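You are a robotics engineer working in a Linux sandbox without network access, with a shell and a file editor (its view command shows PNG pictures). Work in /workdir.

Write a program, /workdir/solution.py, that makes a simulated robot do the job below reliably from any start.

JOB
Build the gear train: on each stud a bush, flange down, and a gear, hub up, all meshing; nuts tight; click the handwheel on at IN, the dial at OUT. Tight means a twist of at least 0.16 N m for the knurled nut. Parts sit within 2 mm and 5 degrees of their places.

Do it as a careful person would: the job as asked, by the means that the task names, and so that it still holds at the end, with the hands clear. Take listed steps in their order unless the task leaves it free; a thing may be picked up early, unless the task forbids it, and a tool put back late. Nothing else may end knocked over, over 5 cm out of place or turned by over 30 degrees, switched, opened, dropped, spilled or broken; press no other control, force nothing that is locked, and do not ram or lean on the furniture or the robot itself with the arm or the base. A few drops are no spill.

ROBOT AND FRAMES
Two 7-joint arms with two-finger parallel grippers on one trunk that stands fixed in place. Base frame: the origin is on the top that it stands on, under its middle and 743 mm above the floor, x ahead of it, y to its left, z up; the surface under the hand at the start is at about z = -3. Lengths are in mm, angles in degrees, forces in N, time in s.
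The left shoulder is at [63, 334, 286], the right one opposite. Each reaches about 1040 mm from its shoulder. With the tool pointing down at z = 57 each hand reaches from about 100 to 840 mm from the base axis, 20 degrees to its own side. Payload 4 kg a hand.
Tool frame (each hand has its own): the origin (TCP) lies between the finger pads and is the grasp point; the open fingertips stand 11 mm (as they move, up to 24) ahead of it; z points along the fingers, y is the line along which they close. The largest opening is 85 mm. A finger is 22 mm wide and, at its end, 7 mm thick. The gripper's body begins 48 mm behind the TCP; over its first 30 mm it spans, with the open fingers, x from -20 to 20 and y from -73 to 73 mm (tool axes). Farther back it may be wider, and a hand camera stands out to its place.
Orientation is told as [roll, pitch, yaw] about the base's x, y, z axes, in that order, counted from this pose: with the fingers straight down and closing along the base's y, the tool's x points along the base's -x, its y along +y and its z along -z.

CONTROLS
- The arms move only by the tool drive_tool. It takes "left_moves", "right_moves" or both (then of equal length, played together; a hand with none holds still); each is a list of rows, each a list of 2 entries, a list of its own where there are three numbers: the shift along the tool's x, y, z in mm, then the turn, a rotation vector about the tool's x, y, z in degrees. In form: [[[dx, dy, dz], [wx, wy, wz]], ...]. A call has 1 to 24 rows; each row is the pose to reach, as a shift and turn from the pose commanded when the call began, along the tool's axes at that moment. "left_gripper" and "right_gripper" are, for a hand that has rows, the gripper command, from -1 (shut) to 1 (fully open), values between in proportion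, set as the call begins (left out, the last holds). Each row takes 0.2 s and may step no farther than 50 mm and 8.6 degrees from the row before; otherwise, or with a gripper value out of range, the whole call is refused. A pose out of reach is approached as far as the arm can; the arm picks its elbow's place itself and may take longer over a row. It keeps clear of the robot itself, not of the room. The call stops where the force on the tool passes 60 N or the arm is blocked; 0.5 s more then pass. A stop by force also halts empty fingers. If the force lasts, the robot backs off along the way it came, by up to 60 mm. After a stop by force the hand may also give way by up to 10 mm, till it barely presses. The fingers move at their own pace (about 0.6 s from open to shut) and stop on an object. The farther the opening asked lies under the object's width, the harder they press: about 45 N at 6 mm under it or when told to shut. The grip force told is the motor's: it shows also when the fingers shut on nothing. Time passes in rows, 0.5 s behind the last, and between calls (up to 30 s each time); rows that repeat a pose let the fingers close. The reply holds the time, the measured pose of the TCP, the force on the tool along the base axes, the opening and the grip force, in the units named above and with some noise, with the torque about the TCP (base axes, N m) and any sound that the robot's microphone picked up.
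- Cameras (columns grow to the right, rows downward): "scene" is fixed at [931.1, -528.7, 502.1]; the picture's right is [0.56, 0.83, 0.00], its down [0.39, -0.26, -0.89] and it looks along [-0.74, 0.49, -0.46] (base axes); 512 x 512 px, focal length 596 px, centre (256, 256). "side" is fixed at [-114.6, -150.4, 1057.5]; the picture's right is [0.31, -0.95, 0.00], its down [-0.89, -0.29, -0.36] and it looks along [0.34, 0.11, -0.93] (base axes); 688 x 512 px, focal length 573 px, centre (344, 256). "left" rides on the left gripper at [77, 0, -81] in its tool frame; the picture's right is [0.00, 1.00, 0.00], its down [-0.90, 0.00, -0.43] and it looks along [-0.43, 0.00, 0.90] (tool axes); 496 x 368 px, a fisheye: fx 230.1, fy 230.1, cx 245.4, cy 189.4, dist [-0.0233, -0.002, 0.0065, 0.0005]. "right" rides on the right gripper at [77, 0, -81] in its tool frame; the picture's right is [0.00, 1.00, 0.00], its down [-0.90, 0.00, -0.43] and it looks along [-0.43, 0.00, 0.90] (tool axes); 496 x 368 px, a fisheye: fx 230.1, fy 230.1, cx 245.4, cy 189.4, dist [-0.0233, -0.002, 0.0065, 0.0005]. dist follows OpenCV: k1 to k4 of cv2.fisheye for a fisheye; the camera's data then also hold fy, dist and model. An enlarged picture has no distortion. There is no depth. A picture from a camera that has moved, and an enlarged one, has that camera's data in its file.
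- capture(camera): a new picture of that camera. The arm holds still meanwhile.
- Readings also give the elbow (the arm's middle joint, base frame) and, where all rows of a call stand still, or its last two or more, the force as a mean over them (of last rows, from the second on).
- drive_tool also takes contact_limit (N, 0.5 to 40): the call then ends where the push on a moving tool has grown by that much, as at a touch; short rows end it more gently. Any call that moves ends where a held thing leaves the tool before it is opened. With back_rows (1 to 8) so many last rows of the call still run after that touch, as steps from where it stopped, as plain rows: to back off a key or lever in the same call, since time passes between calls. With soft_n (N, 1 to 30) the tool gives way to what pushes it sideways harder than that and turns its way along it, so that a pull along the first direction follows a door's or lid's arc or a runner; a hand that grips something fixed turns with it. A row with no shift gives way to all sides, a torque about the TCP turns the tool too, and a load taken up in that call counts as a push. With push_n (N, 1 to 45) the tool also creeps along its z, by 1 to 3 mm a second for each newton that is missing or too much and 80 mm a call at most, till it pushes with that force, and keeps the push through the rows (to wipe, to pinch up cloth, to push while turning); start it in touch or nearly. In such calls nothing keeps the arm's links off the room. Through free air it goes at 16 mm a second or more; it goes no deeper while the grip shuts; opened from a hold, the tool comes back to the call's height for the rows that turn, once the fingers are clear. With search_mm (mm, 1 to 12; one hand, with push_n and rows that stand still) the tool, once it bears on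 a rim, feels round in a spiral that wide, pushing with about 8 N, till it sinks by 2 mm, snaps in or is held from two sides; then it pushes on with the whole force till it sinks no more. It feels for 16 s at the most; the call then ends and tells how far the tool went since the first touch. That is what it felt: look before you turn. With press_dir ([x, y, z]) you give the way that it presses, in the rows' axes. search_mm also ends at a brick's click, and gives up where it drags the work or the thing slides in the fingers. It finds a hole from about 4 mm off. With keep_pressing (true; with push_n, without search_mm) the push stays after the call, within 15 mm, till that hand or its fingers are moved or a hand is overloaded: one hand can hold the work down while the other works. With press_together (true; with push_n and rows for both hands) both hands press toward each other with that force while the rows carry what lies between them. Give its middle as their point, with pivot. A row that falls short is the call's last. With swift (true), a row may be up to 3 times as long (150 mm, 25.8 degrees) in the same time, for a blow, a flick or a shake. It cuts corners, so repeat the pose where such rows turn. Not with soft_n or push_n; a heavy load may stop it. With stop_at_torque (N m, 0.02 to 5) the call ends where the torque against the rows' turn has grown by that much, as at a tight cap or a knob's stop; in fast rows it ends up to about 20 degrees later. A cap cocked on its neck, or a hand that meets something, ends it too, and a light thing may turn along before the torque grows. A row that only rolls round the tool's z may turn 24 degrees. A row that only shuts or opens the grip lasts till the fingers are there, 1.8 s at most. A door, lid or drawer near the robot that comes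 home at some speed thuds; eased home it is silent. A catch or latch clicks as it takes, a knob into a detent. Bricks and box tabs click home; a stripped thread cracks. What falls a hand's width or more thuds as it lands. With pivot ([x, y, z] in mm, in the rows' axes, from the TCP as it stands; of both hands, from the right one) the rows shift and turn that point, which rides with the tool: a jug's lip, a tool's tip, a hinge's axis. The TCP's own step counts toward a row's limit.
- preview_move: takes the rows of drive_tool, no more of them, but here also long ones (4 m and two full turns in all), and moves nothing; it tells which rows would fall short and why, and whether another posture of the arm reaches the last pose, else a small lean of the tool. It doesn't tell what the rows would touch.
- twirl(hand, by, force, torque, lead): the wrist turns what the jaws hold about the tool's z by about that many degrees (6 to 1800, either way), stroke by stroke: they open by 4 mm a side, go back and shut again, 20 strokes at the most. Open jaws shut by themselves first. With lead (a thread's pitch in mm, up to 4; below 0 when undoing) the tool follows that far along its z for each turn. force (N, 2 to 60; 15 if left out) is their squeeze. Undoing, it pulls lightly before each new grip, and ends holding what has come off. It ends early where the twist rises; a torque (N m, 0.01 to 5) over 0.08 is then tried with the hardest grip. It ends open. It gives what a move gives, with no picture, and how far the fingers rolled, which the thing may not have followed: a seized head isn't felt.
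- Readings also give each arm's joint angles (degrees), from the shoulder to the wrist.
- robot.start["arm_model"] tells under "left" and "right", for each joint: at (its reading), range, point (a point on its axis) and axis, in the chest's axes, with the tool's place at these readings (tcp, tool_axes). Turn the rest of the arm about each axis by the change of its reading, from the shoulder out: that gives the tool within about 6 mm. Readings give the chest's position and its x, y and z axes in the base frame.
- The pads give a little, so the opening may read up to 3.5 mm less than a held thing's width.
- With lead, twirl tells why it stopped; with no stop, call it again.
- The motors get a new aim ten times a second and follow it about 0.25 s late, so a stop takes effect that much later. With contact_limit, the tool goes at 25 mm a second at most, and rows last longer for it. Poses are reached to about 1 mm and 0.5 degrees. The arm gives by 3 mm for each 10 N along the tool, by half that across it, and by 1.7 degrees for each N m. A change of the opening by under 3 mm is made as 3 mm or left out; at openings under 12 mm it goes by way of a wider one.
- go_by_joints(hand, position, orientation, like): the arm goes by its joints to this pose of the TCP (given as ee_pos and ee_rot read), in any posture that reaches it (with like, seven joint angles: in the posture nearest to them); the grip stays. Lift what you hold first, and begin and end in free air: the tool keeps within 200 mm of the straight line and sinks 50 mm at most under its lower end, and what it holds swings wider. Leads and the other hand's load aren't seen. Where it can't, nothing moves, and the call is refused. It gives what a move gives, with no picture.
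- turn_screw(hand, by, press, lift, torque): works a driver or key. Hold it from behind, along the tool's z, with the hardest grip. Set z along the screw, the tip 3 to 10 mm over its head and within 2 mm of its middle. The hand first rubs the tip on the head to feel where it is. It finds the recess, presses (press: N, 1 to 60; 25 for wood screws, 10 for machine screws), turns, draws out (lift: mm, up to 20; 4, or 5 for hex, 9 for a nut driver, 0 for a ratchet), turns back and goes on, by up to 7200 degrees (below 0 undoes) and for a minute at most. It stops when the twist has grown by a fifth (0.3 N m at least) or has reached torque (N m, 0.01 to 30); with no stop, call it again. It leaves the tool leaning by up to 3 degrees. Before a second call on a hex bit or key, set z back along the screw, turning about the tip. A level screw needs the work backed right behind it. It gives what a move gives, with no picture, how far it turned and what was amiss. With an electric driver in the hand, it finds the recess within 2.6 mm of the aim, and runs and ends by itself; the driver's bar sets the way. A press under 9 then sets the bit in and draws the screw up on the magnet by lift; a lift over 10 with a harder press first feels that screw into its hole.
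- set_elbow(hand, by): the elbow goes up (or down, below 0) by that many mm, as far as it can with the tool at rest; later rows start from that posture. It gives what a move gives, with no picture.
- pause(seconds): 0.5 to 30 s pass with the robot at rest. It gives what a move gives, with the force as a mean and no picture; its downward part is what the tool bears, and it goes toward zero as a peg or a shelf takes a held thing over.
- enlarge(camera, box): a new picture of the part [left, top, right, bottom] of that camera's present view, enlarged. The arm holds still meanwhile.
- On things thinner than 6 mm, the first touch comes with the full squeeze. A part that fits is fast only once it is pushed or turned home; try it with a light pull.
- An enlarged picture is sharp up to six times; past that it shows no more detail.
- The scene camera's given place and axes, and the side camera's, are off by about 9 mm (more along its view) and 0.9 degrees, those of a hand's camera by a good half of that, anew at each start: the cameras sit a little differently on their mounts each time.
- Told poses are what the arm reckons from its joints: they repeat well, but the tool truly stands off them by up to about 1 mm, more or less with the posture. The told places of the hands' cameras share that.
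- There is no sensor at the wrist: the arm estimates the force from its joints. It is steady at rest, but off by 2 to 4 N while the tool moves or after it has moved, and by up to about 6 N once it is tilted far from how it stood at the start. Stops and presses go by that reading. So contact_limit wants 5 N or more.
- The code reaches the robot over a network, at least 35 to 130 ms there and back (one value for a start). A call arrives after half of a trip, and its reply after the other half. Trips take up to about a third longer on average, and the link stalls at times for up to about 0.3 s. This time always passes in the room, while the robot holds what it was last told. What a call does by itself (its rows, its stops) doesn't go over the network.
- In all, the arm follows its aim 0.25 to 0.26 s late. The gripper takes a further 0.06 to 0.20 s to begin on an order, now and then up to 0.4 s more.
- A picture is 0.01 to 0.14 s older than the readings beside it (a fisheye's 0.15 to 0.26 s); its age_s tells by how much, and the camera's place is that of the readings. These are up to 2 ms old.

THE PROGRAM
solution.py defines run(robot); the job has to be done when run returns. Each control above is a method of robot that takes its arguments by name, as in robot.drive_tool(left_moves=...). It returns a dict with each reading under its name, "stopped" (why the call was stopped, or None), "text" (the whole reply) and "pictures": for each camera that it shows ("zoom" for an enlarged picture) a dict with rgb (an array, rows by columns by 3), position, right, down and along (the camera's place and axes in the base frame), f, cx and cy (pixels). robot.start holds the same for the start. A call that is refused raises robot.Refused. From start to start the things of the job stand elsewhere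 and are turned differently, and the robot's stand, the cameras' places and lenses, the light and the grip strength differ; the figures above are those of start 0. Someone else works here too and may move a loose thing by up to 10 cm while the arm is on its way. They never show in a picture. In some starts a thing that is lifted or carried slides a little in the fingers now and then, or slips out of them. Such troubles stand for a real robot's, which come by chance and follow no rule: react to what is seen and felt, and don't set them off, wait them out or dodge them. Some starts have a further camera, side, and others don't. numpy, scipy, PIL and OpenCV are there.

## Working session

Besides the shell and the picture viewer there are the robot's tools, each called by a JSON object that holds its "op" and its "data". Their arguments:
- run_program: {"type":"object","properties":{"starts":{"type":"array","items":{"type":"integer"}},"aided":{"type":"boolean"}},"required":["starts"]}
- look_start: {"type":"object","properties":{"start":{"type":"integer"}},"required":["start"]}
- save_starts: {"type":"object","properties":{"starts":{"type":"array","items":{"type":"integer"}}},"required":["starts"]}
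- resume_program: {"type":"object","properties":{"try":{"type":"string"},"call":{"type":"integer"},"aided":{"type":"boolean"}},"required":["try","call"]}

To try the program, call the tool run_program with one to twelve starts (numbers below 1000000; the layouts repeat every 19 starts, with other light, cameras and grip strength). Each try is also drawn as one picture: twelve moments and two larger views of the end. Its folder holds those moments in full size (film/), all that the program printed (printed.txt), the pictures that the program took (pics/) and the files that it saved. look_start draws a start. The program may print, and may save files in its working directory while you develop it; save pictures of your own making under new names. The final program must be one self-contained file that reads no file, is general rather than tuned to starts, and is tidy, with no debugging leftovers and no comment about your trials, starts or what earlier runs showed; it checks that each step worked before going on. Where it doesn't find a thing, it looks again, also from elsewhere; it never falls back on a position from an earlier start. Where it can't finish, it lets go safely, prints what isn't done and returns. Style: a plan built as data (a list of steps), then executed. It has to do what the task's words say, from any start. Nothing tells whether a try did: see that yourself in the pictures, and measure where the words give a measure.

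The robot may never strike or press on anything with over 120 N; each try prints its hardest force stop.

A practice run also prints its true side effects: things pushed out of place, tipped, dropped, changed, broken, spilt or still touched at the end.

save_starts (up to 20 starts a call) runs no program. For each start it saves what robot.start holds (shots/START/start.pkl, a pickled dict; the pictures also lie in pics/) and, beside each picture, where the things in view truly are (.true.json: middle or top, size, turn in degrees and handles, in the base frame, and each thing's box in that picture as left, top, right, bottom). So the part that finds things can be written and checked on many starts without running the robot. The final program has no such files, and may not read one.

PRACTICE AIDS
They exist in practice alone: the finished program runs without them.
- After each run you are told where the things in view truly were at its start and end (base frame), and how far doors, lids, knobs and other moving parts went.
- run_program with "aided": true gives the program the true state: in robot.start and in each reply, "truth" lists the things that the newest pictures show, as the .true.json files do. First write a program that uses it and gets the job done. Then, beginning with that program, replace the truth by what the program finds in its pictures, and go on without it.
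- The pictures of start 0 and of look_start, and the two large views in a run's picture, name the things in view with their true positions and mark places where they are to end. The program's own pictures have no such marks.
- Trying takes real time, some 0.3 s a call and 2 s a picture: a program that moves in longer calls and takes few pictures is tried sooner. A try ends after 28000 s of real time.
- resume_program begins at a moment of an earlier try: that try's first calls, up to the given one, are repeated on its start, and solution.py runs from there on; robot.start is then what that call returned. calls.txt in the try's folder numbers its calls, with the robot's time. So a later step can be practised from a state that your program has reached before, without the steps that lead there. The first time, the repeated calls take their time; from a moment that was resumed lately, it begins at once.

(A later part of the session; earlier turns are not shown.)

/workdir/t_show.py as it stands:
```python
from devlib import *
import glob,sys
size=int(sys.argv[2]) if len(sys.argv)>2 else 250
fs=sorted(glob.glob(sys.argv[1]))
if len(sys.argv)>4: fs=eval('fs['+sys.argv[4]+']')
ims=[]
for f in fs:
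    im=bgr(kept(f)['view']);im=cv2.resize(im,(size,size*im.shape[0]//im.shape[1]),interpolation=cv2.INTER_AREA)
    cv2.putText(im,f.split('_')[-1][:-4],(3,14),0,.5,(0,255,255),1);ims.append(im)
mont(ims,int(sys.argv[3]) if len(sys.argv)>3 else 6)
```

{"op": "run_program", "data": {"starts": [0,7,8,3], "aided": true}}

```text
start 0: the program ran to its end; ended at 1557 s after 846 calls; force stops 0; side effects: none; picture: runs/010_start0/film.png
truly, at the start (base frame, mm): gear bush middle [152.0, 267.0, 10.0], turned 147.0 degrees; smallest train gear middle [453.0, 83.0, 8.0], turned 63.0 degrees; gear bush middle [223.0, 150.0, 10.0], turned 73.0 degrees; large train gear middle [211.0, -224.0, 8.0], turned -168.0 degrees; gear bush middle [390.0, -198.0, 10.0], turned -125.0 degrees; small train gear middle [301.0, 241.0, 8.0], turned -14.0 degrees; gear bush middle [490.0, -99.0, 10.0], turned -126.0 degrees; largest train gear middle [119.0, 156.0, 8.0], turned -126.0 degrees; gear bush middle [567.0, -91.0, 10.0], turned 100.0 degrees; medium train gear middle [466.0, -364.0, 8.0], turned -121.0 degrees; knurled nut middle [55.0, -73.0, 5.0], turned -68.0 degrees; knurled nut middle [464.0, -213.0, 5.0], turned 24.0 degrees; knurled nut middle [513.0, -287.0, 5.0], turned 156.0 degrees; handwheel middle [-101.0, 2.0, 19.0], turned 149.0 degrees; dial middle [421.0, 3.0, 7.0], turned 88.0 degrees
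truly, at the end (base frame, mm): gear bush middle [288.0, -45.0, 34.0], turned 118.0 degrees; smallest train gear middle [176.0, 18.0, 35.0], turned 91.0 degrees; gear bush middle [175.0, 17.0, 34.0], turned 70.0 degrees; large train gear middle [219.0, 7.0, 35.0], turned -155.0 degrees; gear bush middle [219.0, 8.0, 34.0], turned -79.0 degrees; small train gear middle [237.0, -38.0, 35.0], turned -45.0 degrees; gear bush middle [237.0, -38.0, 34.0], turned -97.0 degrees; largest train gear middle [289.0, -45.0, 35.0], turned -160.0 degrees; gear bush middle [317.0, -94.0, 34.0], turned 114.0 degrees; medium train gear middle [317.0, -94.0, 35.0], turned -69.0 degrees; knurled nut middle [219.0, 7.0, 54.0], turned -37.0 degrees; knurled nut middle [237.0, -38.0, 54.0], turned 86.0 degrees; knurled nut middle [289.0, -45.0, 54.0], turned -143.0 degrees; handwheel middle [176.0, 18.0, 61.0], turned 148.0 degrees; dial middle [317.0, -94.0, 49.0], turned 74.0 degrees
nut tight on stud 3: the nut is not where it was
nut tight on stud 3: the nut does not sit right in the fingers
nut tight on stud 3: the nut is not where it was
The gear train is built.

start 7: the program ran to its end; ended at 619 s after 494 calls; force stops 0; side effects: none; picture: runs/010_start7/film.png
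truly, at the start (base frame, mm): gear bush middle [176.0, 353.0, 10.0], turned 139.0 degrees; smallest train gear middle [166.0, -113.0, 8.0], turned 27.0 degrees; gear bush middle [109.0, 405.0, 10.0], turned 11.0 degrees; large train gear middle [326.0, 107.0, 8.0], turned 79.0 degrees; gear bush middle [107.0, -61.0, 10.0], turned -95.0 degrees; small train gear middle [-57.0, 325.0, 8.0], turned -117.0 degrees; gear bush middle [60.0, -165.0, 10.0], turned 50.0 degrees; largest train gear middle [404.0, 524.0, 8.0], turned -128.0 degrees; gear bush middle [259.0, 71.0, 10.0], turned 37.0 degrees; medium train gear middle [264.0, -137.0, 8.0], turned 136.0 degrees; knurled nut middle [404.0, 282.0, 5.0], turned 124.0 degrees; knurled nut middle [177.0, 413.0, 5.0], turned -87.0 degrees; knurled nut middle [351.0, -58.0, 5.0], turned -19.0 degrees; handwheel middle [273.0, 326.0, 19.0], turned -55.0 degrees; dial middle [-10.0, -137.0, 7.0], turned -75.0 degrees; calculator middle [408.0, -426.0, 7.0], turned -106.0 degrees
truly, at the end (base frame, mm): gear bush middle [175.0, 82.0, 34.0], turned 124.0 degrees; smallest train gear middle [167.0, 211.0, 35.0], turned -25.0 degrees; gear bush middle [153.0, 130.0, 34.0], turned 38.0 degrees; large train gear middle [182.0, 169.0, 35.0], turned 38.0 degrees; gear bush middle [182.0, 169.0, 34.0], turned -154.0 degrees; small train gear middle [-57.0, 325.0, 8.0], turned -117.0 degrees; gear bush middle [149.0, 32.0, 34.0], turned 51.0 degrees; largest train gear middle [404.0, 524.0, 8.0], turned -128.0 degrees; gear bush middle [167.0, 211.0, 34.0], turned 61.0 degrees; medium train gear middle [264.0, -137.0, 8.0], turned 136.0 degrees; knurled nut middle [404.0, 282.0, 5.0], turned 124.0 degrees; knurled nut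 middle [177.0, 413.0, 5.0], turned -87.0 degrees; knurled nut middle [351.0, -58.0, 5.0], turned -19.0 degrees; handwheel middle [273.0, 326.0, 19.0], turned -55.0 degrees; dial middle [-10.0, -137.0, 7.0], turned -75.0 degrees; pen pot middle [535.0, 626.0, 46.0], turned -96.0 degrees
gear in mesh on stud 1: the smallest gear is not in the fingers any more
gear in mesh on stud 3: no clear way to the small gear
gear in mesh on stud 3: no clear way to the small gear
gear in mesh on stud 3: no clear way to the small gear
gear in mesh on stud 3: no clear way to the small gear
gear in mesh on stud 3: no clear way to the small gear
gear in mesh on stud 3: no clear way to the small gear
gear in mesh on stud 3: no clear way to the small gear
gear in mesh on stud 3: no clear way to the small gear
Not done: gear in mesh on stud 3; gear in mesh on stud 4; gear in mesh on stud 5; nut tight on stud 2; nut tight on stud 3; nut tight on stud 4; handwheel clicked on at IN; dial clicked on at OUT

start 8: the program ran to its end; ended at 860 s after 687 calls; force stops 0; side effects: none; picture: runs/010_start8/film.png
truly, at the start (base frame, mm): gear bush middle [1.0, 164.0, 7.0], turned 176.0 degrees; smallest train gear middle [381.0, 198.0, 6.0], turned -72.0 degrees; gear bush middle [-183.0, -57.0, 7.0], turned 67.0 degrees; large train gear middle [459.0, -216.0, 6.0], turned -90.0 degrees; gear bush middle [273.0, -108.0, 7.0], turned 48.0 degrees; small train gear middle [-63.0, 267.0, 6.0], turned 157.0 degrees; gear bush middle [524.0, 50.0, 7.0], turned -167.0 degrees; largest train gear middle [18.0, -149.0, 6.0], turned -69.0 degrees; gear bush middle [443.0, 186.0, 7.0], turned -20.0 degrees; medium train gear middle [449.0, 65.0, 6.0], turned 92.0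 degrees; knurled nut middle [116.0, 212.0, 3.0], turned 82.0 degrees; knurled nut middle [409.0, -98.0, 3.0], turned 60.0 degrees; knurled nut middle [396.0, -223.0, 3.0], turned 100.0 degrees; handwheel middle [208.0, 263.0, 17.0], turned -57.0 degrees; dial middle [261.0, 169.0, 5.0], turned 17.0 degrees
truly, at the end (base frame, mm): gear bush middle [173.0, 43.0, 31.0], turned 160.0 degrees; smallest train gear middle [132.0, 26.0, 36.0], turned 179.0 degrees; gear bush middle [311.0, 17.0, 31.0], turned 6.0 degrees; large train gear middle [173.0, 43.0, 33.0], turned -24.0 degrees; gear bush middle [132.0, 26.0, 31.0], turned 59.0 degrees; small train gear middle [213.0, 18.0, 33.0], turned 75.0 degrees; gear bush middle [260.0, 41.0, 31.0], turned -123.0 degrees; largest train gear middle [260.0, 40.0, 33.0], turned -33.0 degrees; gear bush middle [213.0, 17.0, 31.0], turned 14.0 degrees; medium train gear middle [311.0, 17.0, 33.0], turned 55.0 degrees; knurled nut middle [116.0, 212.0, 3.0], turned 82.0 degrees; knurled nut middle [409.0, -98.0, 3.0], turned 60.0 degrees; knurled nut middle [396.0, -223.0, 3.0], turned 100.0 degrees; handwheel middle [208.0, 263.0, 17.0], turned -57.0 degrees; dial middle [261.0, 169.0, 5.0], turned 17.0 degrees; pen pot middle [-303.0, 371.0, 44.0], turned -3.0 degrees
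gear in mesh on stud 1: the smallest gear is not home yet
gear in mesh on stud 1: the smallest gear is not home yet
nut tight on stud 2: no clear way to the nut
nut tight on stud 2: no clear way to the nut
nut tight on stud 2: no clear way to the nut
nut tight on stud 2: no clear way to the nut
nut tight on stud 2: no clear way to the nut
nut tight on stud 2: no clear way to the nut
nut tight on stud 2: no clear way to the nut
nut tight on stud 2: no clear way to the nut
Not done: nut tight on stud 2; nut tight on stud 3; nut tight on stud 4; handwheel clicked on at IN; dial clicked on at OUT

start 3: the program ran to its end; ended at 1523 s after 814 calls; force stops 0; side effects: none; picture: runs/010_start3/film.png
truly, at the start (base frame, mm): gear bush middle [293.0, 83.0, 9.0], turned 66.0 degrees; smallest train gear middle [131.0, -393.0, 7.0], turned 123.0 degrees; gear bush middle [153.0, 400.0, 9.0], turned -34.0 degrees; large train gear middle [423.0, -300.0, 7.0], turned 73.0 degrees; gear bush middle [271.0, 302.0, 9.0], turned -34.0 degrees; small train gear middle [-40.0, 98.0, 7.0], turned 115.0 degrees; gear bush middle [370.0, -154.0, 9.0], turned 123.0 degrees; largest train gear middle [179.0, 280.0, 7.0], turned 160.0 degrees; gear bush middle [36.0, 95.0, 9.0], turned 36.0 degrees; medium train gear middle [75.0, -152.0, 7.0], turned 112.0 degrees; knurled nut middle [308.0, 23.0, 5.0], turned 48.0 degrees; knurled nut middle [310.0, 216.0, 5.0], turned -148.0 degrees; knurled nut middle [194.0, -250.0, 5.0], turned 42.0 degrees; handwheel middle [408.0, 172.0, 18.0], turned -108.0 degrees; dial middle [483.0, -107.0, 7.0], turned -155.0 degrees; calculator middle [501.0, -469.0, 7.0], turned -97.0 degrees
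truly, at the end (base frame, mm): gear bush middle [162.0, 122.0, 33.0], turned 81.0 degrees; smallest train gear middle [162.0, 123.0, 34.0], turned 17.0 degrees; gear bush middle [172.0, -57.0, 33.0], turned -19.0 degrees; large train gear middle [183.0, 84.0, 34.0], turned 145.0 degrees; gear bush middle [190.0, -4.0, 33.0], turned -34.0 degrees; small train gear middle [161.0, 41.0, 34.0], turned 80.0 degrees; gear bush middle [161.0, 40.0, 33.0], turned 175.0 degrees; largest train gear middle [190.0, -3.0, 34.0], turned 177.0 degrees; gear bush middle [183.0, 84.0, 33.0], turned 25.0 degrees; medium train gear middle [172.0, -57.0, 34.0], turned 162.0 degrees; knurled nut middle [183.0, 84.0, 53.0], turned 44.0 degrees; knurled nut middle [161.0, 40.0, 53.0], turned -105.0 degrees; knurled nut middle [190.0, -3.0, 53.0], turned 28.0 degrees; handwheel middle [162.0, 123.0, 60.0], turned -33.0 degrees; dial middle [290.0, 37.0, 7.0], turned 54.0 degrees; pen pot middle [459.0, 591.0, 46.0], turned -87.0 degrees
gear in mesh on stud 1: the smallest gear is not in the fingers any more
nut tight on stud 2: go_by_joints was refused: it found no way there; nothing moved
handwheel clicked on at IN: the handwheel is not where it was
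dial clicked on at OUT: the dial is not in the fingers any more
dial clicked on at OUT: no clear way to the dial
dial clicked on at OUT: no clear way to the dial
dial clicked on at OUT: no clear way to the dial
dial clicked on at OUT: no clear way to the dial
dial clicked on at OUT: no clear way to the dial
dial clicked on at OUT: no clear way to the dial
dial clicked on at OUT: no clear way to the dial
Not done: dial clicked on at OUT
```

```bash
cd /workdir; grep -h "real time\|calibrated" runs/010_*/log.txt | cut -c1-300; echo; grep -h "probe" runs/010_*/log.txt; echo; for s in 0 7 8 3; do grep -h " held \|dropped at" runs/010_start$s/log.txt | grep -v stopped | cut -c1-150; done
```

```text
[50 52s] calibrated [0.86 5.75 5.77] left [ 1.92  3.03 14.11 -0.45 -0.31  0.25] [175.69  18.49  21.36 218.72   8.4   21.36 236.52 -36.56  21.36 288.22 -44.02  21.36 315.94 -92.69  21.36] [44.21 48.35 52.24 56.01] 29 29 0.19 0.42
[101 120s] calibrated [0.83 5.73 5.76] right [-3.58  5.33 -2.03 -0.15 -0.17 -0.26] [175.17  17.64  21.51 218.5    7.65  21.51 236.71 -37.22  21.51 288.64 -44.48  21.51 316.74 -93.27  21.51] [44.47 48.42 52.44 56.3 ] 30 30 0.22 0.49
[846 1557s] real time 1849.2
[51 48s] calibrated [0.82 5.95 5.96] left [-1.35 -4.05 -5.11 -0.3   0.25 -0.16] [161.69 122.26  20.5  182.74  83.3   20.5  161.    40.18  20.5  189.68  -3.61  20.5  171.61 -56.91  20.5 ] [44.28 48.29 52.35 56.28] 30 30 0.16 0.28
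[106 119s] calibrated [0.85 5.25 5.45] right [0.03 3.98 0.4  0.14 0.62 0.27] [162.89 122.75  19.98 183.75  83.66  19.98 162.12  40.66  19.98 190.58  -2.97  19.98 172.5  -55.89  19.98] [44.31 48.13 52.09 55.92] 30 30 0.24 0.52
[814 1522s] real time 1818.41
[48 45s] calibrated [0.87 5.83 5.83] left [ -3.84   0.67 -10.32  -0.02   0.12  -0.45] [166.15 210.37  21.25 180.95 168.7   21.25 153.1  129.32  21.25 174.74  81.88  21.25 148.9   32.19  21.25] [44.22 48.24 52.14 56.01] 24 24 0.21 0.42
[105 129s] calibrated [0.94 5.84 5.85] right [-3.59 -1.64  0.59  0.15  0.48 -0.74] [167.42 211.48  21.07 182.23 169.64  21.07 154.02 130.27  21.07 175.68  82.55  21.07 149.53  32.79  21.07] [44.38 48.44 52.4  56.22] 30 30 0.18 0.44
[494 619s] real time 739.51
[57 59s] calibrated [0.86 5.95 5.95] left [ 2.92  6.4  -4.14 -0.    0.1  -0.03] [131.67  26.34  19.19 172.8   43.09  19.19 213.43  16.85  19.19 260.09  40.8   19.19 311.19  17.08  19.19] [44.41 48.36 52.46 56.33] 30 30 0.14 0.3
[129 186s] calibrated [0.94 5.84 5.85] right [ 2.87  4.42 14.59  0.12  0.13 -0.35] [131.48  25.14  19.31 172.51  42.21  19.31 213.45  16.09  19.31 260.01  40.39  19.31 311.22  16.99  19.31] [44.44 48.56 52.52 56.3 ] 29 29 0.21 0.43
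[687 860s] real time 1041.81

[721 1221s] probe 0.01/-48.1/[88.0] 0.26/-48.3/[88.0] 0.36/-48.8/[87.0] 0.43/-49.4/[87.0] 0.32/-49.6/[87.0] 0.30/-50.2/[87.0] 0.35/-50.7/[87.0] 0.34/-51.2/[87.0] 0.30/-51.7/[86.0] 0.35/-55.7/[86.0] 0.24/-59.5/[86.0] 0.29/-63.7/[86.0] 0.21/-67.8/[86.0] -0.01/-72.1/[86.0]
[680 1191s] probe 0.11/58.1/[-104.0] 0.49/58.1/[-104.0] 0.60/58.0/[-104.0] 0.61/57.5/[-104.0] 0.58/57.0/[-104.0] 0.52/56.5/[-104.0] 0.47/56.1/[-104.0] 0.46/55.6/[-105.0] 0.50/55.0/[-105.0] 0.48/51.0/[-105.0] 0.54/46.8/[-105.0] 0.34/42.5/[-105.0] 0.28/38.7/[-105.0] 0.22/34.6/[-105.0]

[193 194s] held 13.6 slid [ 0.   -0.    0.25] 0.64 true [('gear bush', ([ 1.1 , -0.45, 32.3 ]), 0, 73.0)]
[218 225s] held 13.6 slid [ 0.02  0.4  -0.5 ] 0.65 true [('gear bush', ([ 0.97, -0.58, 32.2 ]), 1, -80.0)]
[245 257s] held 14.1 slid [0.01 0.2  0.  ] 0.66 true [('gear bush', ([ 1.1 , -0.26, 32.1 ]), 0, -96.0)]
[290 318s] held 13.6 slid [-0.02 -0.4   0.5 ] 0.68 true [('gear bush', ([ 0.34, -0.25, 32.3 ]), 0, 117.0)]
[315 350s] held 14.1 slid [-0.    0.   -0.25] 0.68 true [('gear bush', ([ 1.16, -0.21, 32.5 ]), 0, 114.0)]
[340 382s] held 24.0 slid [ 0.01  0.2  -0.5 ] 0.77 true [('rain gear', ([ 0.22, -0.6 , 34.  ]), 0, 93.0)]
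[384 444s] held 23.2 slid [ 0.   -0.2  -0.25] 0.67 true [('rain gear', ([-0.65, -0.68, 33.5 ]), 0, -153.0)]
[423 496s] held 23.2 slid [-0.    0.   -0.25] 0.73 true [('rain gear', ([ 0.35,  0.29, 34.  ]), 0, -44.0)]
[462 538s] held 23.7 slid [ 0.   -0.    0.25] 0.73 true [('rain gear', ([ 0.2 ,  0.46, 34.7 ]), 0, -157.0)]
[510 607s] held 24.0 slid [-0.01 -0.2   0.5 ] 0.77 true [('rain gear', ([ 0.56, -0.36, 34.5 ]), 0, -76.0)]
[574 719s] held 22.7 slid [ 0.02 -0.6   0.75] 0.54 true [('urled nut', ([-0.04,  0.17, 27.7 ]), 0, -23.0)]
[695 1031s] held 22.4 slid [-0.01 -0.2  -0.75] 0.69 true [('urled nut', ([ 0.2 , -0.35, 27.3 ]), 0, 101.0)]
[747 1248s] held 22.4 slid [0.03 0.4  0.5 ] 0.66 true [('urled nut', ([-0.28,  0.24, 27.5 ]), 0, -130.0)]
[806 1514s] held 49.3 slid [-0.    0.    0.25] 0.61 true [('handwheel', ([-0.04, -0.24, 24.9 ]), 0, 148.0)]
[835 1546s] held 43.5 slid [0.01 0.2  0.25] 0.79 true [('dial', ([ 0.4, -0.6, 26.8]), 0, 73.0)]
[151 166s] held 14.1 slid [0.02 0.4  0.5 ] 0.68 true [('gear bush', ([ 0.59,  0.21, 32.2 ]), 0, 52.0)]
[181 202s] held 13.7 slid [ 0.  -0.  -0.5] 0.73 true [('gear bush', ([ 1.08,  0.51, 31.5 ]), 0, -154.0)]
[253 319s] held 13.7 slid [0.03 0.6  0.25] 0.7 true [('gear bush', ([ 1.35, -0.4 , 32.  ]), 0, 38.0)]
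[278 351s] held 14.1 slid [ 0.01  0.2  -0.  ] 0.7 true [('gear bush', ([ 0.9 , -0.14, 31.4 ]), 0, 124.0)]
[307 400s] held 14.1 slid [ 0.02  0.4  -0.25] 0.66 true [('gear bush', ([ 0.17,  0.09, 31.8 ]), 0, 51.0)]
[330 436s] dropped at [ 166.23 -112.52  117.36] [231.8   28.61 120.29]
[350 461s] held 24.1 slid [0.01 0.2  0.  ] 0.78 true [('rain gear', ([ 0.74,  0.12, 34.5 ]), 0, -32.0)]
[401 517s] held 24.1 slid [ 0.02  0.4  -0.  ] 0.7 true [('rain gear', ([ 0.39,  0.15, 33.6 ]), 0, 34.0)]
[217 279s] held 13.6 slid [0. 0. 0.] 0.73 true [('gear bush', ([-0.3 , -0.63, 32.3 ]), 0, 18.0)]
[249 326s] held 13.6 slid [-0.   -0.   -0.25] 0.72 true [('gear bush', ([ 0.72,  0.2 , 31.9 ]), 0, 162.0)]
[274 360s] held 13.6 slid [-0.01  0.4   0.25] 0.67 true [('gear bush', ([ 0.06, -0.36, 32.4 ]), 0, 11.0)]
[299 393s] held 13.9 slid [-0.    0.2   0.75] 0.72 true [('gear bush', ([-0.64, -0.36, 32.4 ]), 0, -122.0)]
[335 456s] held 13.6 slid [ 0.01 -0.2   0.  ] 0.72 true [('gear bush', ([ 0.65,  0.2 , 32.1 ]), 0, 6.0)]
[361 499s] held 24.0 slid [0. 0. 0.] 0.79 true [('rain gear', ([-0.04, -0.39, 34.5 ]), 0, 138.0)]
[471 611s] held 24.0 slid [ 0.01 -0.2   0.75] 0.67 true [('rain gear', ([-0.8 , -0.12, 33.8 ]), 0, -16.0)]
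[515 666s] held 23.6 slid [ 0.01 -0.2   0.25] 0.8 true [('rain gear', ([-0.16,  0.45, 34.7 ]), 0, 67.0)]
[560 728s] held 23.6 slid [ 0.01 -0.2  -0.  ] 0.71 true [('rain gear', ([ 0.82, -0.3 , 34.3 ]), 0, -24.0)]
[600 770s] held 24.0 slid [0. 0. 0.] 0.74 true [('rain gear', ([ 0.51, -0.13, 33.4 ]), 0, 47.0)]
[217 209s] held 14.0 slid [0. 0. 0.] 0.7 true [('gear bush', ([ 0.68, -0.2 , 32.  ]), 0, 81.0)]
[242 238s] held 14.0 slid [-0.   0.2 -0.5] 0.71 true [('gear bush', ([ 0.53,  0.11, 31.7 ]), 1, 21.0)]
[269 272s] held 14.0 slid [ 0.   -0.2   0.25] 0.7 true [('gear bush', ([ 0.23,  0.4 , 31.5 ]), 0, 169.0)]
[294 307s] held 13.6 slid [ 0.   -0.2  -0.25] 0.69 true [('gear bush', ([ 0.85,  0.77, 31.9 ]), 0, -35.0)]
[344 382s] held 13.6 slid [ 0.  -0.4 -0. ] 0.67 true [('gear bush', ([ 0.61,  0.39, 31.4 ]), 0, -19.0)]
[365 412s] dropped at [ 164.25 -414.79   35.05] [447.77 -31.23  39.08]
[405 465s] held 23.6 slid [ 0.  -0.4 -0.5] 0.66 true [('rain gear', ([ 0.04,  0.48, 34.  ]), 0, 20.0)]
[443 510s] held 24.0 slid [ 0.01 -0.6  -0.25] 0.6 true [('rain gear', ([-0.07,  0.64, 33.8 ]), 0, 148.0)]
[482 556s] held 23.6 slid [-0.  -0.2 -1. ] 0.77 true [('rain gear', ([ 0.49, -0.13, 33.3 ]), 0, 70.0)]
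[536 643s] held 24.0 slid [ 0.  -0.2 -0. ] 0.54 true [('rain gear', ([-0.55,  0.52, 34.51]), 0, 175.0)]
[580 726s] held 23.6 slid [ 0.01  0.4  -0.75] 0.66 true [('rain gear', ([-0.49, -0.82, 33.4 ]), 0, 157.0)]
[623 789s] held 22.4 slid [-0.   0.6 -0. ] 0.56 true [('urled nut', ([ 0.45, -0.75, 26.8 ]), 0, 47.0)]
[654 991s] held 22.8 slid [ 0.  -0.   0.5] 0.79 true [('urled nut', ([-0.51,  0.15, 26.6 ]), 0, -88.0)]
[710 1236s] held 22.8 slid [-0.    0.   -0.75] 0.64 true [('urled nut', ([-0.04, -0.7 , 27.  ]), 0, 42.0)]
[788 1490s] held 49.6 slid [ 0.  -0.  -0.5] 0.41 true [('handwheel', ([ 1.07, -0.65, 25.71]), 0, -33.0)]
[814 1522s] dropped at [253.9  -37.84 122.66] [ 76.03  78.03 126.69]
```

```bash
cd /workdir && awk '/===== gear in mesh on stud 1/{f=1} /===== gear in mesh on stud 3/{f=0} f' runs/010_start8/log.txt | grep -v TOUCH | cut -c1-300; awk '/===== nut tight on stud 3/{f=1} /twirl/{f=0} f' runs/010_start0/log.txt | grep -v TOUCH | cut -c1-200 | head -30;  awk '/===== dial/{f=1} f' runs/010_start3/log.txt | head -14 | cut -c1-250; tail -7 runs/010_start7/log.txt | cut -c1-300;  tail -7 runs/010_start8/log.txt | cut -c1-300
```

```text
[343 468s] ===== gear in mesh on stud 1
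[345 473s] take smallest gear right [381.35 198.09  -4.69] lean 0.0 44.57
[348 476s] recognise smallest gear [381.23 197.54  -4.69] [0.47 0.85 0.5  0.13 0.18] 0.8
[353 482s] gripped 24.0 [ 0.01  0.34 33.89] [ 0.07  0.2  33.9 ] 0.85 true [('rain gear', ([ 0.55,  0.49, 34.2 ]), 0, -72.0)]
[361 499s] held 24.0 slid [0. 0. 0.] 0.79 true [('rain gear', ([-0.04, -0.39, 34.5 ]), 0, 138.0)]
[363 503s] lower 0.8 [-0.72  0.22 21.89] [0.99 1.39 0.2 ]
[371 510s] press -0.1:10 -2.8:13 -3.6:19 -6.4:24 -6.6:33 -8.7:38 -8.8:45 13.09 [('rain gear', ([ 0.13, -0.06, 33.3 ]), 1, 138.0), ('gear bush', ([ 1.12, -0.3 , 47.3 ]), 0, 18.0)]
[380 518s] press -3.6:3 -3.6:12 -3.6:23 -3.6:33 -3.7:43 -3.8:47 12.59 [('rain gear', ([-0.5 , -0.27, 32.8 ]), 1, 147.0), ('gear bush', ([ 0.52, -0.31, 46.8 ]), 0, 27.0)]
[389 526s] press -3.1:4 -3.2:16 -3.2:25 -3.2:36 -3.3:43 -3.4:48 12.59 [('rain gear', ([-0.08, -0.33, 32.8 ]), 1, 155.0), ('gear bush', ([ 0.92, -0.22, 46.8 ]), 0, 36.0)]
[398 534s] press -2.9:2 -2.9:12 -2.9:22 -2.9:33 -3.0:42 -3.2:48 12.09 [('rain gear', ([-0.08, -0.46, 32.3 ]), 1, 164.0), ('gear bush', ([ 0.9 , -0.19, 46.3 ]), 0, 44.0)]
[405 540s] on stud smallest gear [-0.12  0.38 14.3 ] 0.7 [('rain gear', [131.0, 26.0, 43.0], 0), ('gear bush', [132.0, 26.0, 31.0], 0)]
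[406 541s] TROUBLE gear in mesh on stud 1 the smallest gear is not home yet
[406 541s] ===== gear in mesh on stud 1
[408 544s] take smallest gear right [131.36  25.52  33.61] lean 0.0 66.08
[411 546s] on stud smallest gear [-0.06 -0.19 14.55] 0.69 [('rain gear', [131.0, 26.0, 43.0], 0), ('gear bush', [132.0, 26.0, 31.0], 0)]
[423 560s] press -0.1:10 -0.2:20 -3.0:23 -3.3:33 -9.8:26 -9.8:38 -9.9:43 -10.1:48 4.45 [('rain gear', ([-0.1 , -0.27, 32.4 ]), 0, 179.0), ('gear bush', ([-0.1 , -0.25, 39.4 ]), 0, 59.0)]
[428 564s] on stud smallest gear [0.18 0.57 6.55] 0.81 [('rain gear', [132.0, 26.0, 36.0], 0), ('gear bush', [132.0, 26.0, 31.0], 0)]
[430 566s] TROUBLE gear in mesh on stud 1 the smallest gear is not home yet
[430 566s] ===== gear in mesh on stud 1
[432 568s] take smallest gear right [131.66  25.71  25.86] lean 0.0 69.74
[435 570s] on stud smallest gear [0.02 0.4  6.3 ] 0.75 [('rain gear', [132.0, 26.0, 36.0], 0), ('gear bush', [132.0, 26.0, 31.0], 0)]
[444 581s] press 0.0:10 -0.1:21 -1.8:26 -1.9:36 -2.0:45 4.3 [('rain gear', ([ 0.5 , -0.28, 32.8 ]), 0, 179.0), ('gear bush', ([ 0.5 , -0.26, 38.8 ]), 0, 58.0)]
[449 585s] on stud smallest gear [0.01 0.2  6.05] 0.82 [('rain gear', [132.0, 26.0, 36.0], 0), ('gear bush', [132.0, 26.0, 31.0], 0)]
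[451 587s] ===== gear in mesh on stud 2
[454 593s] take large gear right [ 460.88 -216.35   -4.69] lean 0.0 44.69
[457 595s] recognise large gear [ 458.53 -216.44   -4.69] [0.3  0.6  0.36 0.15 0.13] 0.53
[462 601s] gripped 24.0 [-0.16 -0.25 33.89] [-0.35 -0.09 33.9 ] 0.74 true [('rain gear', ([-0.6 , -0.72, 34.2 ]), 0, -90.0)]
[471 611s] held 24.0 slid [ 0.01 -0.2   0.75] 0.67 true [('rain gear', ([-0.8 , -0.12, 33.8 ]), 0, -16.0)]
[474 617s] lower 0.8 [ 0.18 -0.37 19.24] [0.4  0.48 0.9 ]
[485 627s] press 0.0:8 -0.6:15 -2.4:21 -6.5:20 -10.1:20 -15.1:22 -17.1:24 -17.2:34 -17.2:44 -17.2:49 2.04 [('gear bush', ([-1.34, -0.18, 35.5 ]), 0, 161.0), ('rain gear', ([-0.41, -0.54, 32.5 ]), 0, -22.0)]
[490 631s] on stud large gear [0.08 0.18 3.8 ] 0.63 [('gear bush', [173.0, 43.0, 31.0], 0), ('rain gear', [173.0, 43.0, 33.0], 0)]
[588 900s] ===== nut tight on stud 3
[591 907s] take nut right [ 463.38 -210.74   -2.49] lean 0.0 50.98
[594 910s] recognise handwheel [ 449.27 -202.94   -2.49] [0.01 0.01 0.01 0.04 0.02] 0.02
[594 910s] TROUBLE nut tight on stud 3 the nut is not where it was
[595 911s] ===== nut tight on stud 3
[603 925s] recognise nut [ 402.48 -194.37   -2.49] [0.39 0.46 0.87 0.15 0.18] 0.8
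[610 943s] recognise smallest gear [ 206.83 -208.93   -2.49] [0.15 0.16 0.12 0.14 0.12] 0.13
[611 943s] recognise large gear [ 787.28 -124.33   -2.49] [0.27 0.32 0.31 0.29 0.28] 0.25
[612 943s] recognise smallest gear [ 219.93 -359.74   -2.49] [0.19 0.28 0.23 0.21 0.19] 0.18
[613 943s] recognise smallest gear [ 800.52 -166.09   -2.49] [0.27 0.37 0.27 0.32 0.23] 0.18
[614 943s] recognise handwheel [432.59  48.93  -2.49] [0.19 0.19 0.19 0.2  0.16] 0.15
[615 943s] recognise bush [ 196.43 -497.87   -2.49] [0.13 0.11 0.11 0.12 0.13] 0.14
[616 943s] recognise dial [ 149.39 -467.03   -2.49] [0.12 0.11 0.11 0.12 0.14] 0.12
[617 943s] recognise handwheel [ 233.99 -531.89   -2.49] [0.13 0.11 0.09 0.15 0.14] 0.16
[618 943s] recognise dial [ 199.82 -506.     -2.49] [0.12 0.11 0.12 0.12 0.14] 0.17
[619 943s] recognise handwheel [ 279.33 -567.41   -2.49] [0.08 0.09 0.09 0.12 0.12] 0.11
[620 943s] recognise nut [ 777.85 -130.4    -2.49] [0.26 0.27 0.3  0.28 0.28] 0.23
[621 943s] recognise nut [ 375.46 -133.39   -2.49] [0.28 0.38 0.59 0.2  0.19] 0.53
[622 943s] recognise small gear [ 801.18 -112.81   -2.49] [0.22 0.33 0.27 0.16 0.2 ] 0.25
[623 943s] recognise smallest gear [ 801.44 -167.1    -2.49] [0.26 0.36 0.25 0.27 0.22] 0.24
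[625 953s] take nut left [ 375.46 -133.39   -2.49] lean 0.0 118.74
[628 955s] recognise nut [ 376.56 -133.44   -2.49] [0.29 0.33 0.57 0.15 0.15] 0.49
[633 961s] gripped 8.8 [-0.11 -0.16 27.39] [ 3.47  0.65 27.39] 0.21 true []
[634 962s] TROUBLE nut tight on stud 3 the nut does not sit right in the fingers
[636 965s] ===== nut tight on stud 3
[638 966s] take nut left [ 379.26 -135.93   -2.49] lean 0.0 76.63
[641 969s] recognise nut [ 376.81 -133.2    -2.49] [0.31 0.34 0.56 0.15 0.15] 0.49
[641 969s] TROUBLE nut tight on stud 3 the nut is not where it was
[642 970s] ===== nut tight on stud 3
[646 977s] recognise small gear [454.9  240.65  -2.49] [0.16 0.18 0.13 0.11 0.11] 0.11
[801 1504s] ===== dial clicked on at OUT
[803 1508s] take dial right [ 486.75 -107.14   -4.02] lean 0.0 40.78
[806 1510s] recognise dial [ 483.2  -109.06   -4.03] [0.26 0.22 0.25 0.42 0.81] 0.58
[811 1517s] gripped 43.2 [-0.33  0.1  26.33] [-0.77 -0.92 26.34] 0.61 true [('dial', ([ 1. , -0.8, 25.3]), 0, -155.0)]
[814 1522s]    go_by_joints {'stopped': 'stopped (right hand): the held thing left the tool (M)', 'heard': 'thud', 'stopped (right hand)': 'the held thing left the tool (M)'}
[814 1522s] TROUBLE dial clicked on at OUT the dial is not in the fingers any more
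[814 1522s] dropped at [253.9  -37.84 122.66] [ 76.03  78.03 126.69]
[814 1522s] ===== dial clicked on at OUT
[814 1522s] TROUBLE dial clicked on at OUT no clear way to the dial
[814 1522s] ===== dial clicked on at OUT
[814 1522s] TROUBLE dial clicked on at OUT no clear way to the dial
[814 1522s] ===== dial clicked on at OUT
[814 1522s] TROUBLE dial clicked on at OUT no clear way to the dial
[814 1522s] ===== dial clicked on at OUT
[464 585s] ===== gear in mesh on stud 3
[472 593s] TROUBLE gear in mesh on stud 3 no clear way to the small gear
[472 593s] ===== gear in mesh on stud 3
[483 604s] TROUBLE gear in mesh on stud 3 no clear way to the small gear
[483 604s] ===== gear in mesh on stud 3
[494 619s] TROUBLE gear in mesh on stud 3 no clear way to the small gear
[494 619s] real time 739.51
[663 837s] ===== nut tight on stud 2
[671 845s] TROUBLE nut tight on stud 2 no clear way to the nut
[671 845s] ===== nut tight on stud 2
[679 852s] TROUBLE nut tight on stud 2 no clear way to the nut
[679 852s] ===== nut tight on stud 2
[687 860s] TROUBLE nut tight on stud 2 no clear way to the nut
[687 860s] real time 1041.81
```

```bash
cd /workdir && for s in 0 7 8 3; do echo $s; grep -h " press \|went since\|on stud .*nut\|twirl \[" runs/010_start$s/log.txt | sed "s/, ('gear bush'.*//; s/('gear bush'[^)]*)[^)]*), //; s/'stopped': 'stopped in row 1//" | grep -v 'twirl \[' | cut -c1-215; done; grep -h " lower " runs/010_*/log.txt | cut -d']' -f2- | tr -s ' ' | tr '\n' ';'
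```

```text
0
[221 233s]    drive_tool { (right hand): it sank and bears again, or is held from two sides (M)', 'the right tool went since the first touch': [-0.1, -0.2, -22.1]}
[353 396s] press 0.0:9 -0.1:19 -2.1:23 -5.0:25 -10.0:26 -13.1:26 -16.2:30 -16.3:39 -16.3:44 -16.3:49 0.89 [('rain gear', ([ 0.1 , -0.17, 33.  ]), 0, 94.0)
[396 458s] press -0.2:9 -2.4:15 -6.1:16 -10.1:16 -13.8:17 -14.2:26 -14.6:37 -14.6:45 2.1 [('rain gear', ([-0.9, -0.4, 33.1]), 0, -156.0)
[437 512s] press -0.0:10 -1.1:15 -2.8:20 -5.3:24 -11.4:19 -15.5:19 -17.2:26 -17.2:34 -17.2:44 -17.2:48 1.44 [('rain gear', ([ 0.54,  0.17, 32.9 ]), 0, -44.0)
[466 561s]    drive_tool { (right hand): it sank and bears again, or is held from two sides (M)', 'the right tool went since the first touch': [-1.4, 1.0, -1.5]}
[474 569s] press 0.0:9 0.0:19 -1.9:25 -4.4:28 -4.4:38 -4.5:45 13.34 [('rain gear', ([ 0.47, -0.22, 35.71]), 4, -163.0)]
[486 580s] press -2.6:5 -2.6:13 -2.7:23 -5.3:28 -9.5:27 -13.0:27 -14.3:35 -14.3:44 -14.3:47 1.74 [('rain gear', ([ 1.06, -0.49, 33.11]), 1, -160.0)]
[514 627s]    drive_tool { (right hand): it sank and bears again, or is held from two sides (M)', 'the right tool went since the first touch': [-3.0, 0.1, -5.5]}
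[525 638s] press 0.0:10 -0.9:16 -4.2:18 -8.5:17 -11.4:19 -13.5:25 -13.8:34 -13.8:44 -13.8:46 2.5 [('rain gear', ([ 0.3 , -0.33, 33.22]), 1, -69.0)]
[587 899s] on stud nut [-0.02  0.2  25.25] 0.73 [('rain gear', [219.0, 7.0, 35.0], 0)
[594 910s] TROUBLE nut tight on stud 3 the nut is not where it was
[634 962s] TROUBLE nut tight on stud 3 the nut does not sit right in the fingers
[641 969s] TROUBLE nut tight on stud 3 the nut is not where it was
[726 1224s] on stud nut [-0.38 -0.11 24.75] 0.73 [('rain gear', [237.0, -38.0, 35.0], 0)
[760 1437s] on stud nut [-0.07 -0.6  24.5 ] 0.75 [('urled nut', [289.0, -45.0, 54.0], 0)]
[811 1520s] press -0.2:10 -1.1:20 18.33 [('rain gear', ([-0.21, -0.64, 40.9 ]), 0, 91.0)
[840 1552s] press -0.4:10 -1.2:18 18.44 [('rain gear', ([ 0.87, -0.03, 42.1 ]), 0, -69.0), ('dial', ([ 0.85, -0.05, 27.1 ]), 0, 74.0)]
7
[362 475s] press 0.0:6 0.0:13 -0.9:17 -1.7:23 -3.7:26 -4.3:33 -6.7:35 -6.7:42 -6.8:45 13.19 [('rain gear', ([ 1.19,  0.1 , 33.2 ]), 1, -33.0)
[375 487s] press -3.8:2 -8.5:2 -11.5:2 -12.5:8 -12.5:15 -12.6:22 -12.6:29 -13.4:34 -13.5:42 -13.5:46 2.19 [('rain gear', ([ 1.34,  0.33, 33.2 ]), 0, -25.0)
[416 534s] press 0.0:7 -0.2:15 -2.1:18 -3.1:24 -4.2:29 -7.1:31 -11.5:30 -15.5:31 -18.1:34 -18.1:42 -18.1:45 2.39 [('rain gear', ([ 0.07, -0.57, 33.3 ]), 0, 38.0)
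8
[371 510s] press -0.1:10 -2.8:13 -3.6:19 -6.4:24 -6.6:33 -8.7:38 -8.8:45 13.09 [('rain gear', ([ 0.13, -0.06, 33.3 ]), 1, 138.0)
[380 518s] press -3.6:3 -3.6:12 -3.6:23 -3.6:33 -3.7:43 -3.8:47 12.59 [('rain gear', ([-0.5 , -0.27, 32.8 ]), 1, 147.0)
[389 526s] press -3.1:4 -3.2:16 -3.2:25 -3.2:36 -3.3:43 -3.4:48 12.59 [('rain gear', ([-0.08, -0.33, 32.8 ]), 1, 155.0)
[398 534s] press -2.9:2 -2.9:12 -2.9:22 -2.9:33 -3.0:42 -3.2:48 12.09 [('rain gear', ([-0.08, -0.46, 32.3 ]), 1, 164.0)
[423 560s] press -0.1:10 -0.2:20 -3.0:23 -3.3:33 -9.8:26 -9.8:38 -9.9:43 -10.1:48 4.45 [('rain gear', ([-0.1 , -0.27, 32.4 ]), 0, 179.0)
[444 581s] press 0.0:10 -0.1:21 -1.8:26 -1.9:36 -2.0:45 4.3 [('rain gear', ([ 0.5 , -0.28, 32.8 ]), 0, 179.0)
[485 627s] press 0.0:8 -0.6:15 -2.4:21 -6.5:20 -10.1:20 -15.1:22 -17.1:24 -17.2:34 -17.2:44 -17.2:49 2.04 [('rain gear', ([-0.41, -0.54, 32.5 ]), 0, -22.0)]
[529 683s] press 0.0:9 -0.2:18 -2.7:21 -4.3:28 -7.0:28 -12.0:28 -15.7:28 -15.9:37 -16.1:44 -16.1:46 1.54 [('rain gear', ([ 0.52, -0.2 , 33.2 ]), 0, 72.0)
[575 744s] press -0.1:9 -1.8:17 -2.8:24 -5.4:28 -7.5:33 -7.5:42 -12.4:34 -16.2:33 -19.4:35 -19.4:44 -19.4:49 1.72 [('rain gear', ([ 0.86, -0.87, 32.6 ]), 0, -33.0)]
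[614 786s] press 0.0:7 -1.1:13 -2.4:19 -9.1:12 -12.8:12 -14.0:21 -15.0:25 -15.0:35 -15.0:44 -15.0:48 1.91 [('rain gear', ([ 0.85, -0.53, 32.7 ]), 0, 55.0)]
[631 806s] TROUBLE nut tight on stud 2 no clear way to the nut
[639 814s] TROUBLE nut tight on stud 2 no clear way to the nut
[647 822s] TROUBLE nut tight on stud 2 no clear way to the nut
[655 830s] TROUBLE nut tight on stud 2 no clear way to the nut
[663 837s] TROUBLE nut tight on stud 2 no clear way to the nut
[671 845s] TROUBLE nut tight on stud 2 no clear way to the nut
[679 852s] TROUBLE nut tight on stud 2 no clear way to the nut
[687 860s] TROUBLE nut tight on stud 2 no clear way to the nut
3
[245 245s]    drive_tool { (right hand): it sank and bears again, or is held from two sides (M)', 'the right tool went since the first touch': [-1.6, -0.8, -35.6]}
[297 321s]    drive_tool { (right hand): it sank and bears again, or is held from two sides (M)', 'the right tool went since the first touch': [-0.6, 0.3, -0.1]}
[418 480s] press -0.4:6 -0.4:14 -3.6:15 -7.5:15 -11.6:16 -12.7:22 -13.6:28 -13.7:37 -13.7:43 -13.7:47 1.2 [('rain gear', ([ 0.06,  0.42, 32.6 ]), 0, 17.0)]
[458 528s] press -0.0:8 -0.0:17 -1.3:21 -3.3:27 -7.1:28 -11.5:28 -14.9:28 -16.6:33 -16.7:42 -16.7:44 -16.8:49 1.65 [('rain gear', ([ 0.2 ,  0.86, 32.9 ]), 0, 143.0)
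[486 579s]    drive_tool {'the right tool went since the first touch': [-1.6, -1.0, -6.7]}
[494 588s] press -0.5:9 -0.5:19 -2.5:23 -2.7:34 -3.5:40 -3.8:45 8.09 [('rain gear', ([ 0.79,  0.04, 33.1 ]), 1, 73.0)
[505 598s] press -3.6:3 -3.8:11 -4.8:19 -9.0:18 -10.4:24 -10.4:36 -10.5:44 -10.5:48 0.79 [('rain gear', ([ 0.77,  0.15, 32.8 ]), 0, 80.0)
[549 659s] press -0.4:7 -0.5:18 -3.9:20 -7.9:21 -12.2:21 -14.4:26 -15.7:33 -15.7:42 -15.7:48 1.9 [('rain gear', ([-0.1 , -0.06, 33.  ]), 0, 177.0)]
[593 741s] press 0.0:7 -0.2:16 -4.2:17 -8.4:17 -12.3:18 -13.8:25 -13.9:34 -13.9:43 -13.9:48 1.12 [('rain gear', ([-0.39, -0.3 , 33.6 ]), 0, 162.0)]
[636 968s] on stud nut [ 0.21  0.34 25.5 ] 0.8 [('rain gear', [183.0, 84.0, 34.0], 2)
[685 1195s] on stud nut [-0.41  0.69 26.25] 0.83 [('rain gear', [161.0, 41.0, 34.0], 0)
[723 1417s] on stud nut [-0.29 -0.27 24.5 ] 0.76 [('urled nut', [190.0, -3.0, 53.0], 0)]
[795 1498s] press -0.1:8 -0.2:16 -0.3:24 -2.3:29 16.69 [('rain gear', ([ 1.19, -0.51, 39.01]), 0, 18.0), ('urled nut', ([-36.38, -23.82,  17.85]), 0, 44.0), ('handwheel', ([ 1.27, -0.53, 24.01]), 0, -33.0)]
 lower -2 [-0.04 0.17 0.35] [-1.9 3.01 -5.59]; lower -2 [-0.56 0.4 21.9 ] [0.1 1.6 0.49]; lower -2 [-0.61 0.68 -0.6 ] [-0.6 1.09 -2.6 ]; lower -2 [-0.61 0.44 -0.3 ] [-1.99 4.51 -4.8 ]; lower -2 [-0.36 0.35 0.7 ] [-0.14 1.7 -3.9 ]; lower -2 [-0.4 0.13 -0.15] [ 0.68 2.6 -3.4 ]; lower 0.8 [-0.55 -0.21 17.19] [-1.05 1.18 1.4 ]; lower 0.8 [-1.08 0.02 16.7 ] [ 0.52 -0.61 1.9 ]; lower 0.8 [-0.5 -0.1 18.74] [1.79 1.5 0.3 ]; lower 0.8 [ 0.26 0.23 22.14] [ 0.53 -0.41 3.8 ]; lower 0.8 [-1.23 0.34 17.84] [-0.08 0.84 5. ]; lower 0.8 [ 0.14 -0.34 22.89] [-0.06 2.02 1.2 ]; lower 0.8 [-0.07 1.26 16.3 ] [0.75 1.06 0.5 ]; lower 22.5 [ 0.45 0.52 33.3 ] [ 0.39 0.47 -1.1 ]; lower 22.5 [-0.79 0.36 31.55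] [-1.9 -0.1 -0.4]; lower 22.5 [ 0.15 0.47 32.8 ] [-1.49 2.37 1.71]; lower 16.2 [-0.03 -0.46 19.33] [-0.91 2.04 -7.31]; lower 16.2 [-0.12 -0.23 19.64] [ 1.31 2.01 -6.89]; lower -2 [-1.62 -1.16 -0. ] [-4.33 1.07 -5.58]; lower -2 [ 0.06 -0.13 35.8 ] [-0.35 0.07 0.2 ]; lower -2 [-2. -1.05 -0.81] [-1.63 1.06 -2.9 ]; lower -2 [-1.85 -0.74 0.14] [-4.02 -0.15 -4.79]; lower -2 [-0.94 -0.77 22.15] [0.04 0.63 0.4 ]; lower -2 [-1.14 -1.04 -0.16] [-1.82 0.56 -4.49]; lower -2 [-1.42 -0.2 0.19] [-3.01 0.91 -5.19]; lower 0.8 [-1.02 -1.11 14.9 ] [-1.81 -2.53 1.8 ]; lower 0.8 [-1.14 -1.21 18.35] [ 0.18 -1.33 3.8 ]; lower 0.8 [ 1.06 -0.05 23.1 ] [-0.77 1.63 2.2 ]; lower 0.8 [-1.93 -2.2 11.59] [-0.74 0.31 1.5 ]; lower 0.8 [-0.36 -0.39 17.39] [ 1.7 -2.26 4.69]; lower 0.8 [ 0.38 -0.47 14.92] [ 0.33 1.67 -0.5 ]; lower 22.5 [-0.53 -1.14 32. ] [-1.5 0. 0.4]; lower 22.5 [-0.56 -0.59 33. ] [-0.03 0.44 1. ]; lower 22.5 [-0.47 0.39 30.82] [-0. 1.55 -0.9 ]; lower 16.2 [ 0.37 0.22 18.99] [-0.45 -0.21 -4.6 ]; lower -2 [-0.09 0.5 0.3 ] [-0.49 -2.01 -4.2 ]; lower -2 [-0.27 0.38 -0.2 ] [ 1.77 -1.06 -4.8 ]; lower -2 [-0.14 0.52 0.25] [ 0.5 -0.51 -6.9 ]; lower -2 [-0.1 0.25 -0. ] [ 0.4 -0.62 -5.8 ]; lower -2 [-0.31 -0.35 -0.23] [ 1.21 -3.61 -3.7 ]; lower 0.8 [-0.92 0.18 19.89] [-1.29 0.17 -2. ]; lower 0.8 [-0.35 0.3 20.69] [ 0.44 -0.89 0.5 ]; lower -2 [-0.28 0.2 0.21] [ 2.31 -0.4 -4.6 ]; lower -2 [ 0.03 0.19 -0.45] [-0.51 1.09 -3.3 ]; lower -2 [-0.04 0.18 0.25] [ 0.9 2.3 -4.2]; lower -2 [ 0.15 -0.17 0.55] [-0.91 0.61 -4.1 ]; lower -2 [-0.32 -0.6 0.09] [-3.29 -2.44 -4.39]; lower 0.8 [-0.72 0.22 21.89] [0.99 1.39 0.2 ]; lower 0.8 [ 0.18 -0.37 19.24] [0.4 0.48 0.9 ]; lower 0.8 [ 0.08 -0.68 17.64] [ 1.3 -2.26 -0.6 ]; lower 0.8 [-0.18 0.02 21.02] [0.25 0.34 3.2 ]; lower 0.8 [-0.2 0.25 16.81] [ 1.66 -0.42 -0.6 ];
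```

```bash
cd /workdir && python t_show.py 'runs/010_start8/done_04[0-4]*' 496 3
```

```text
(no output)
```

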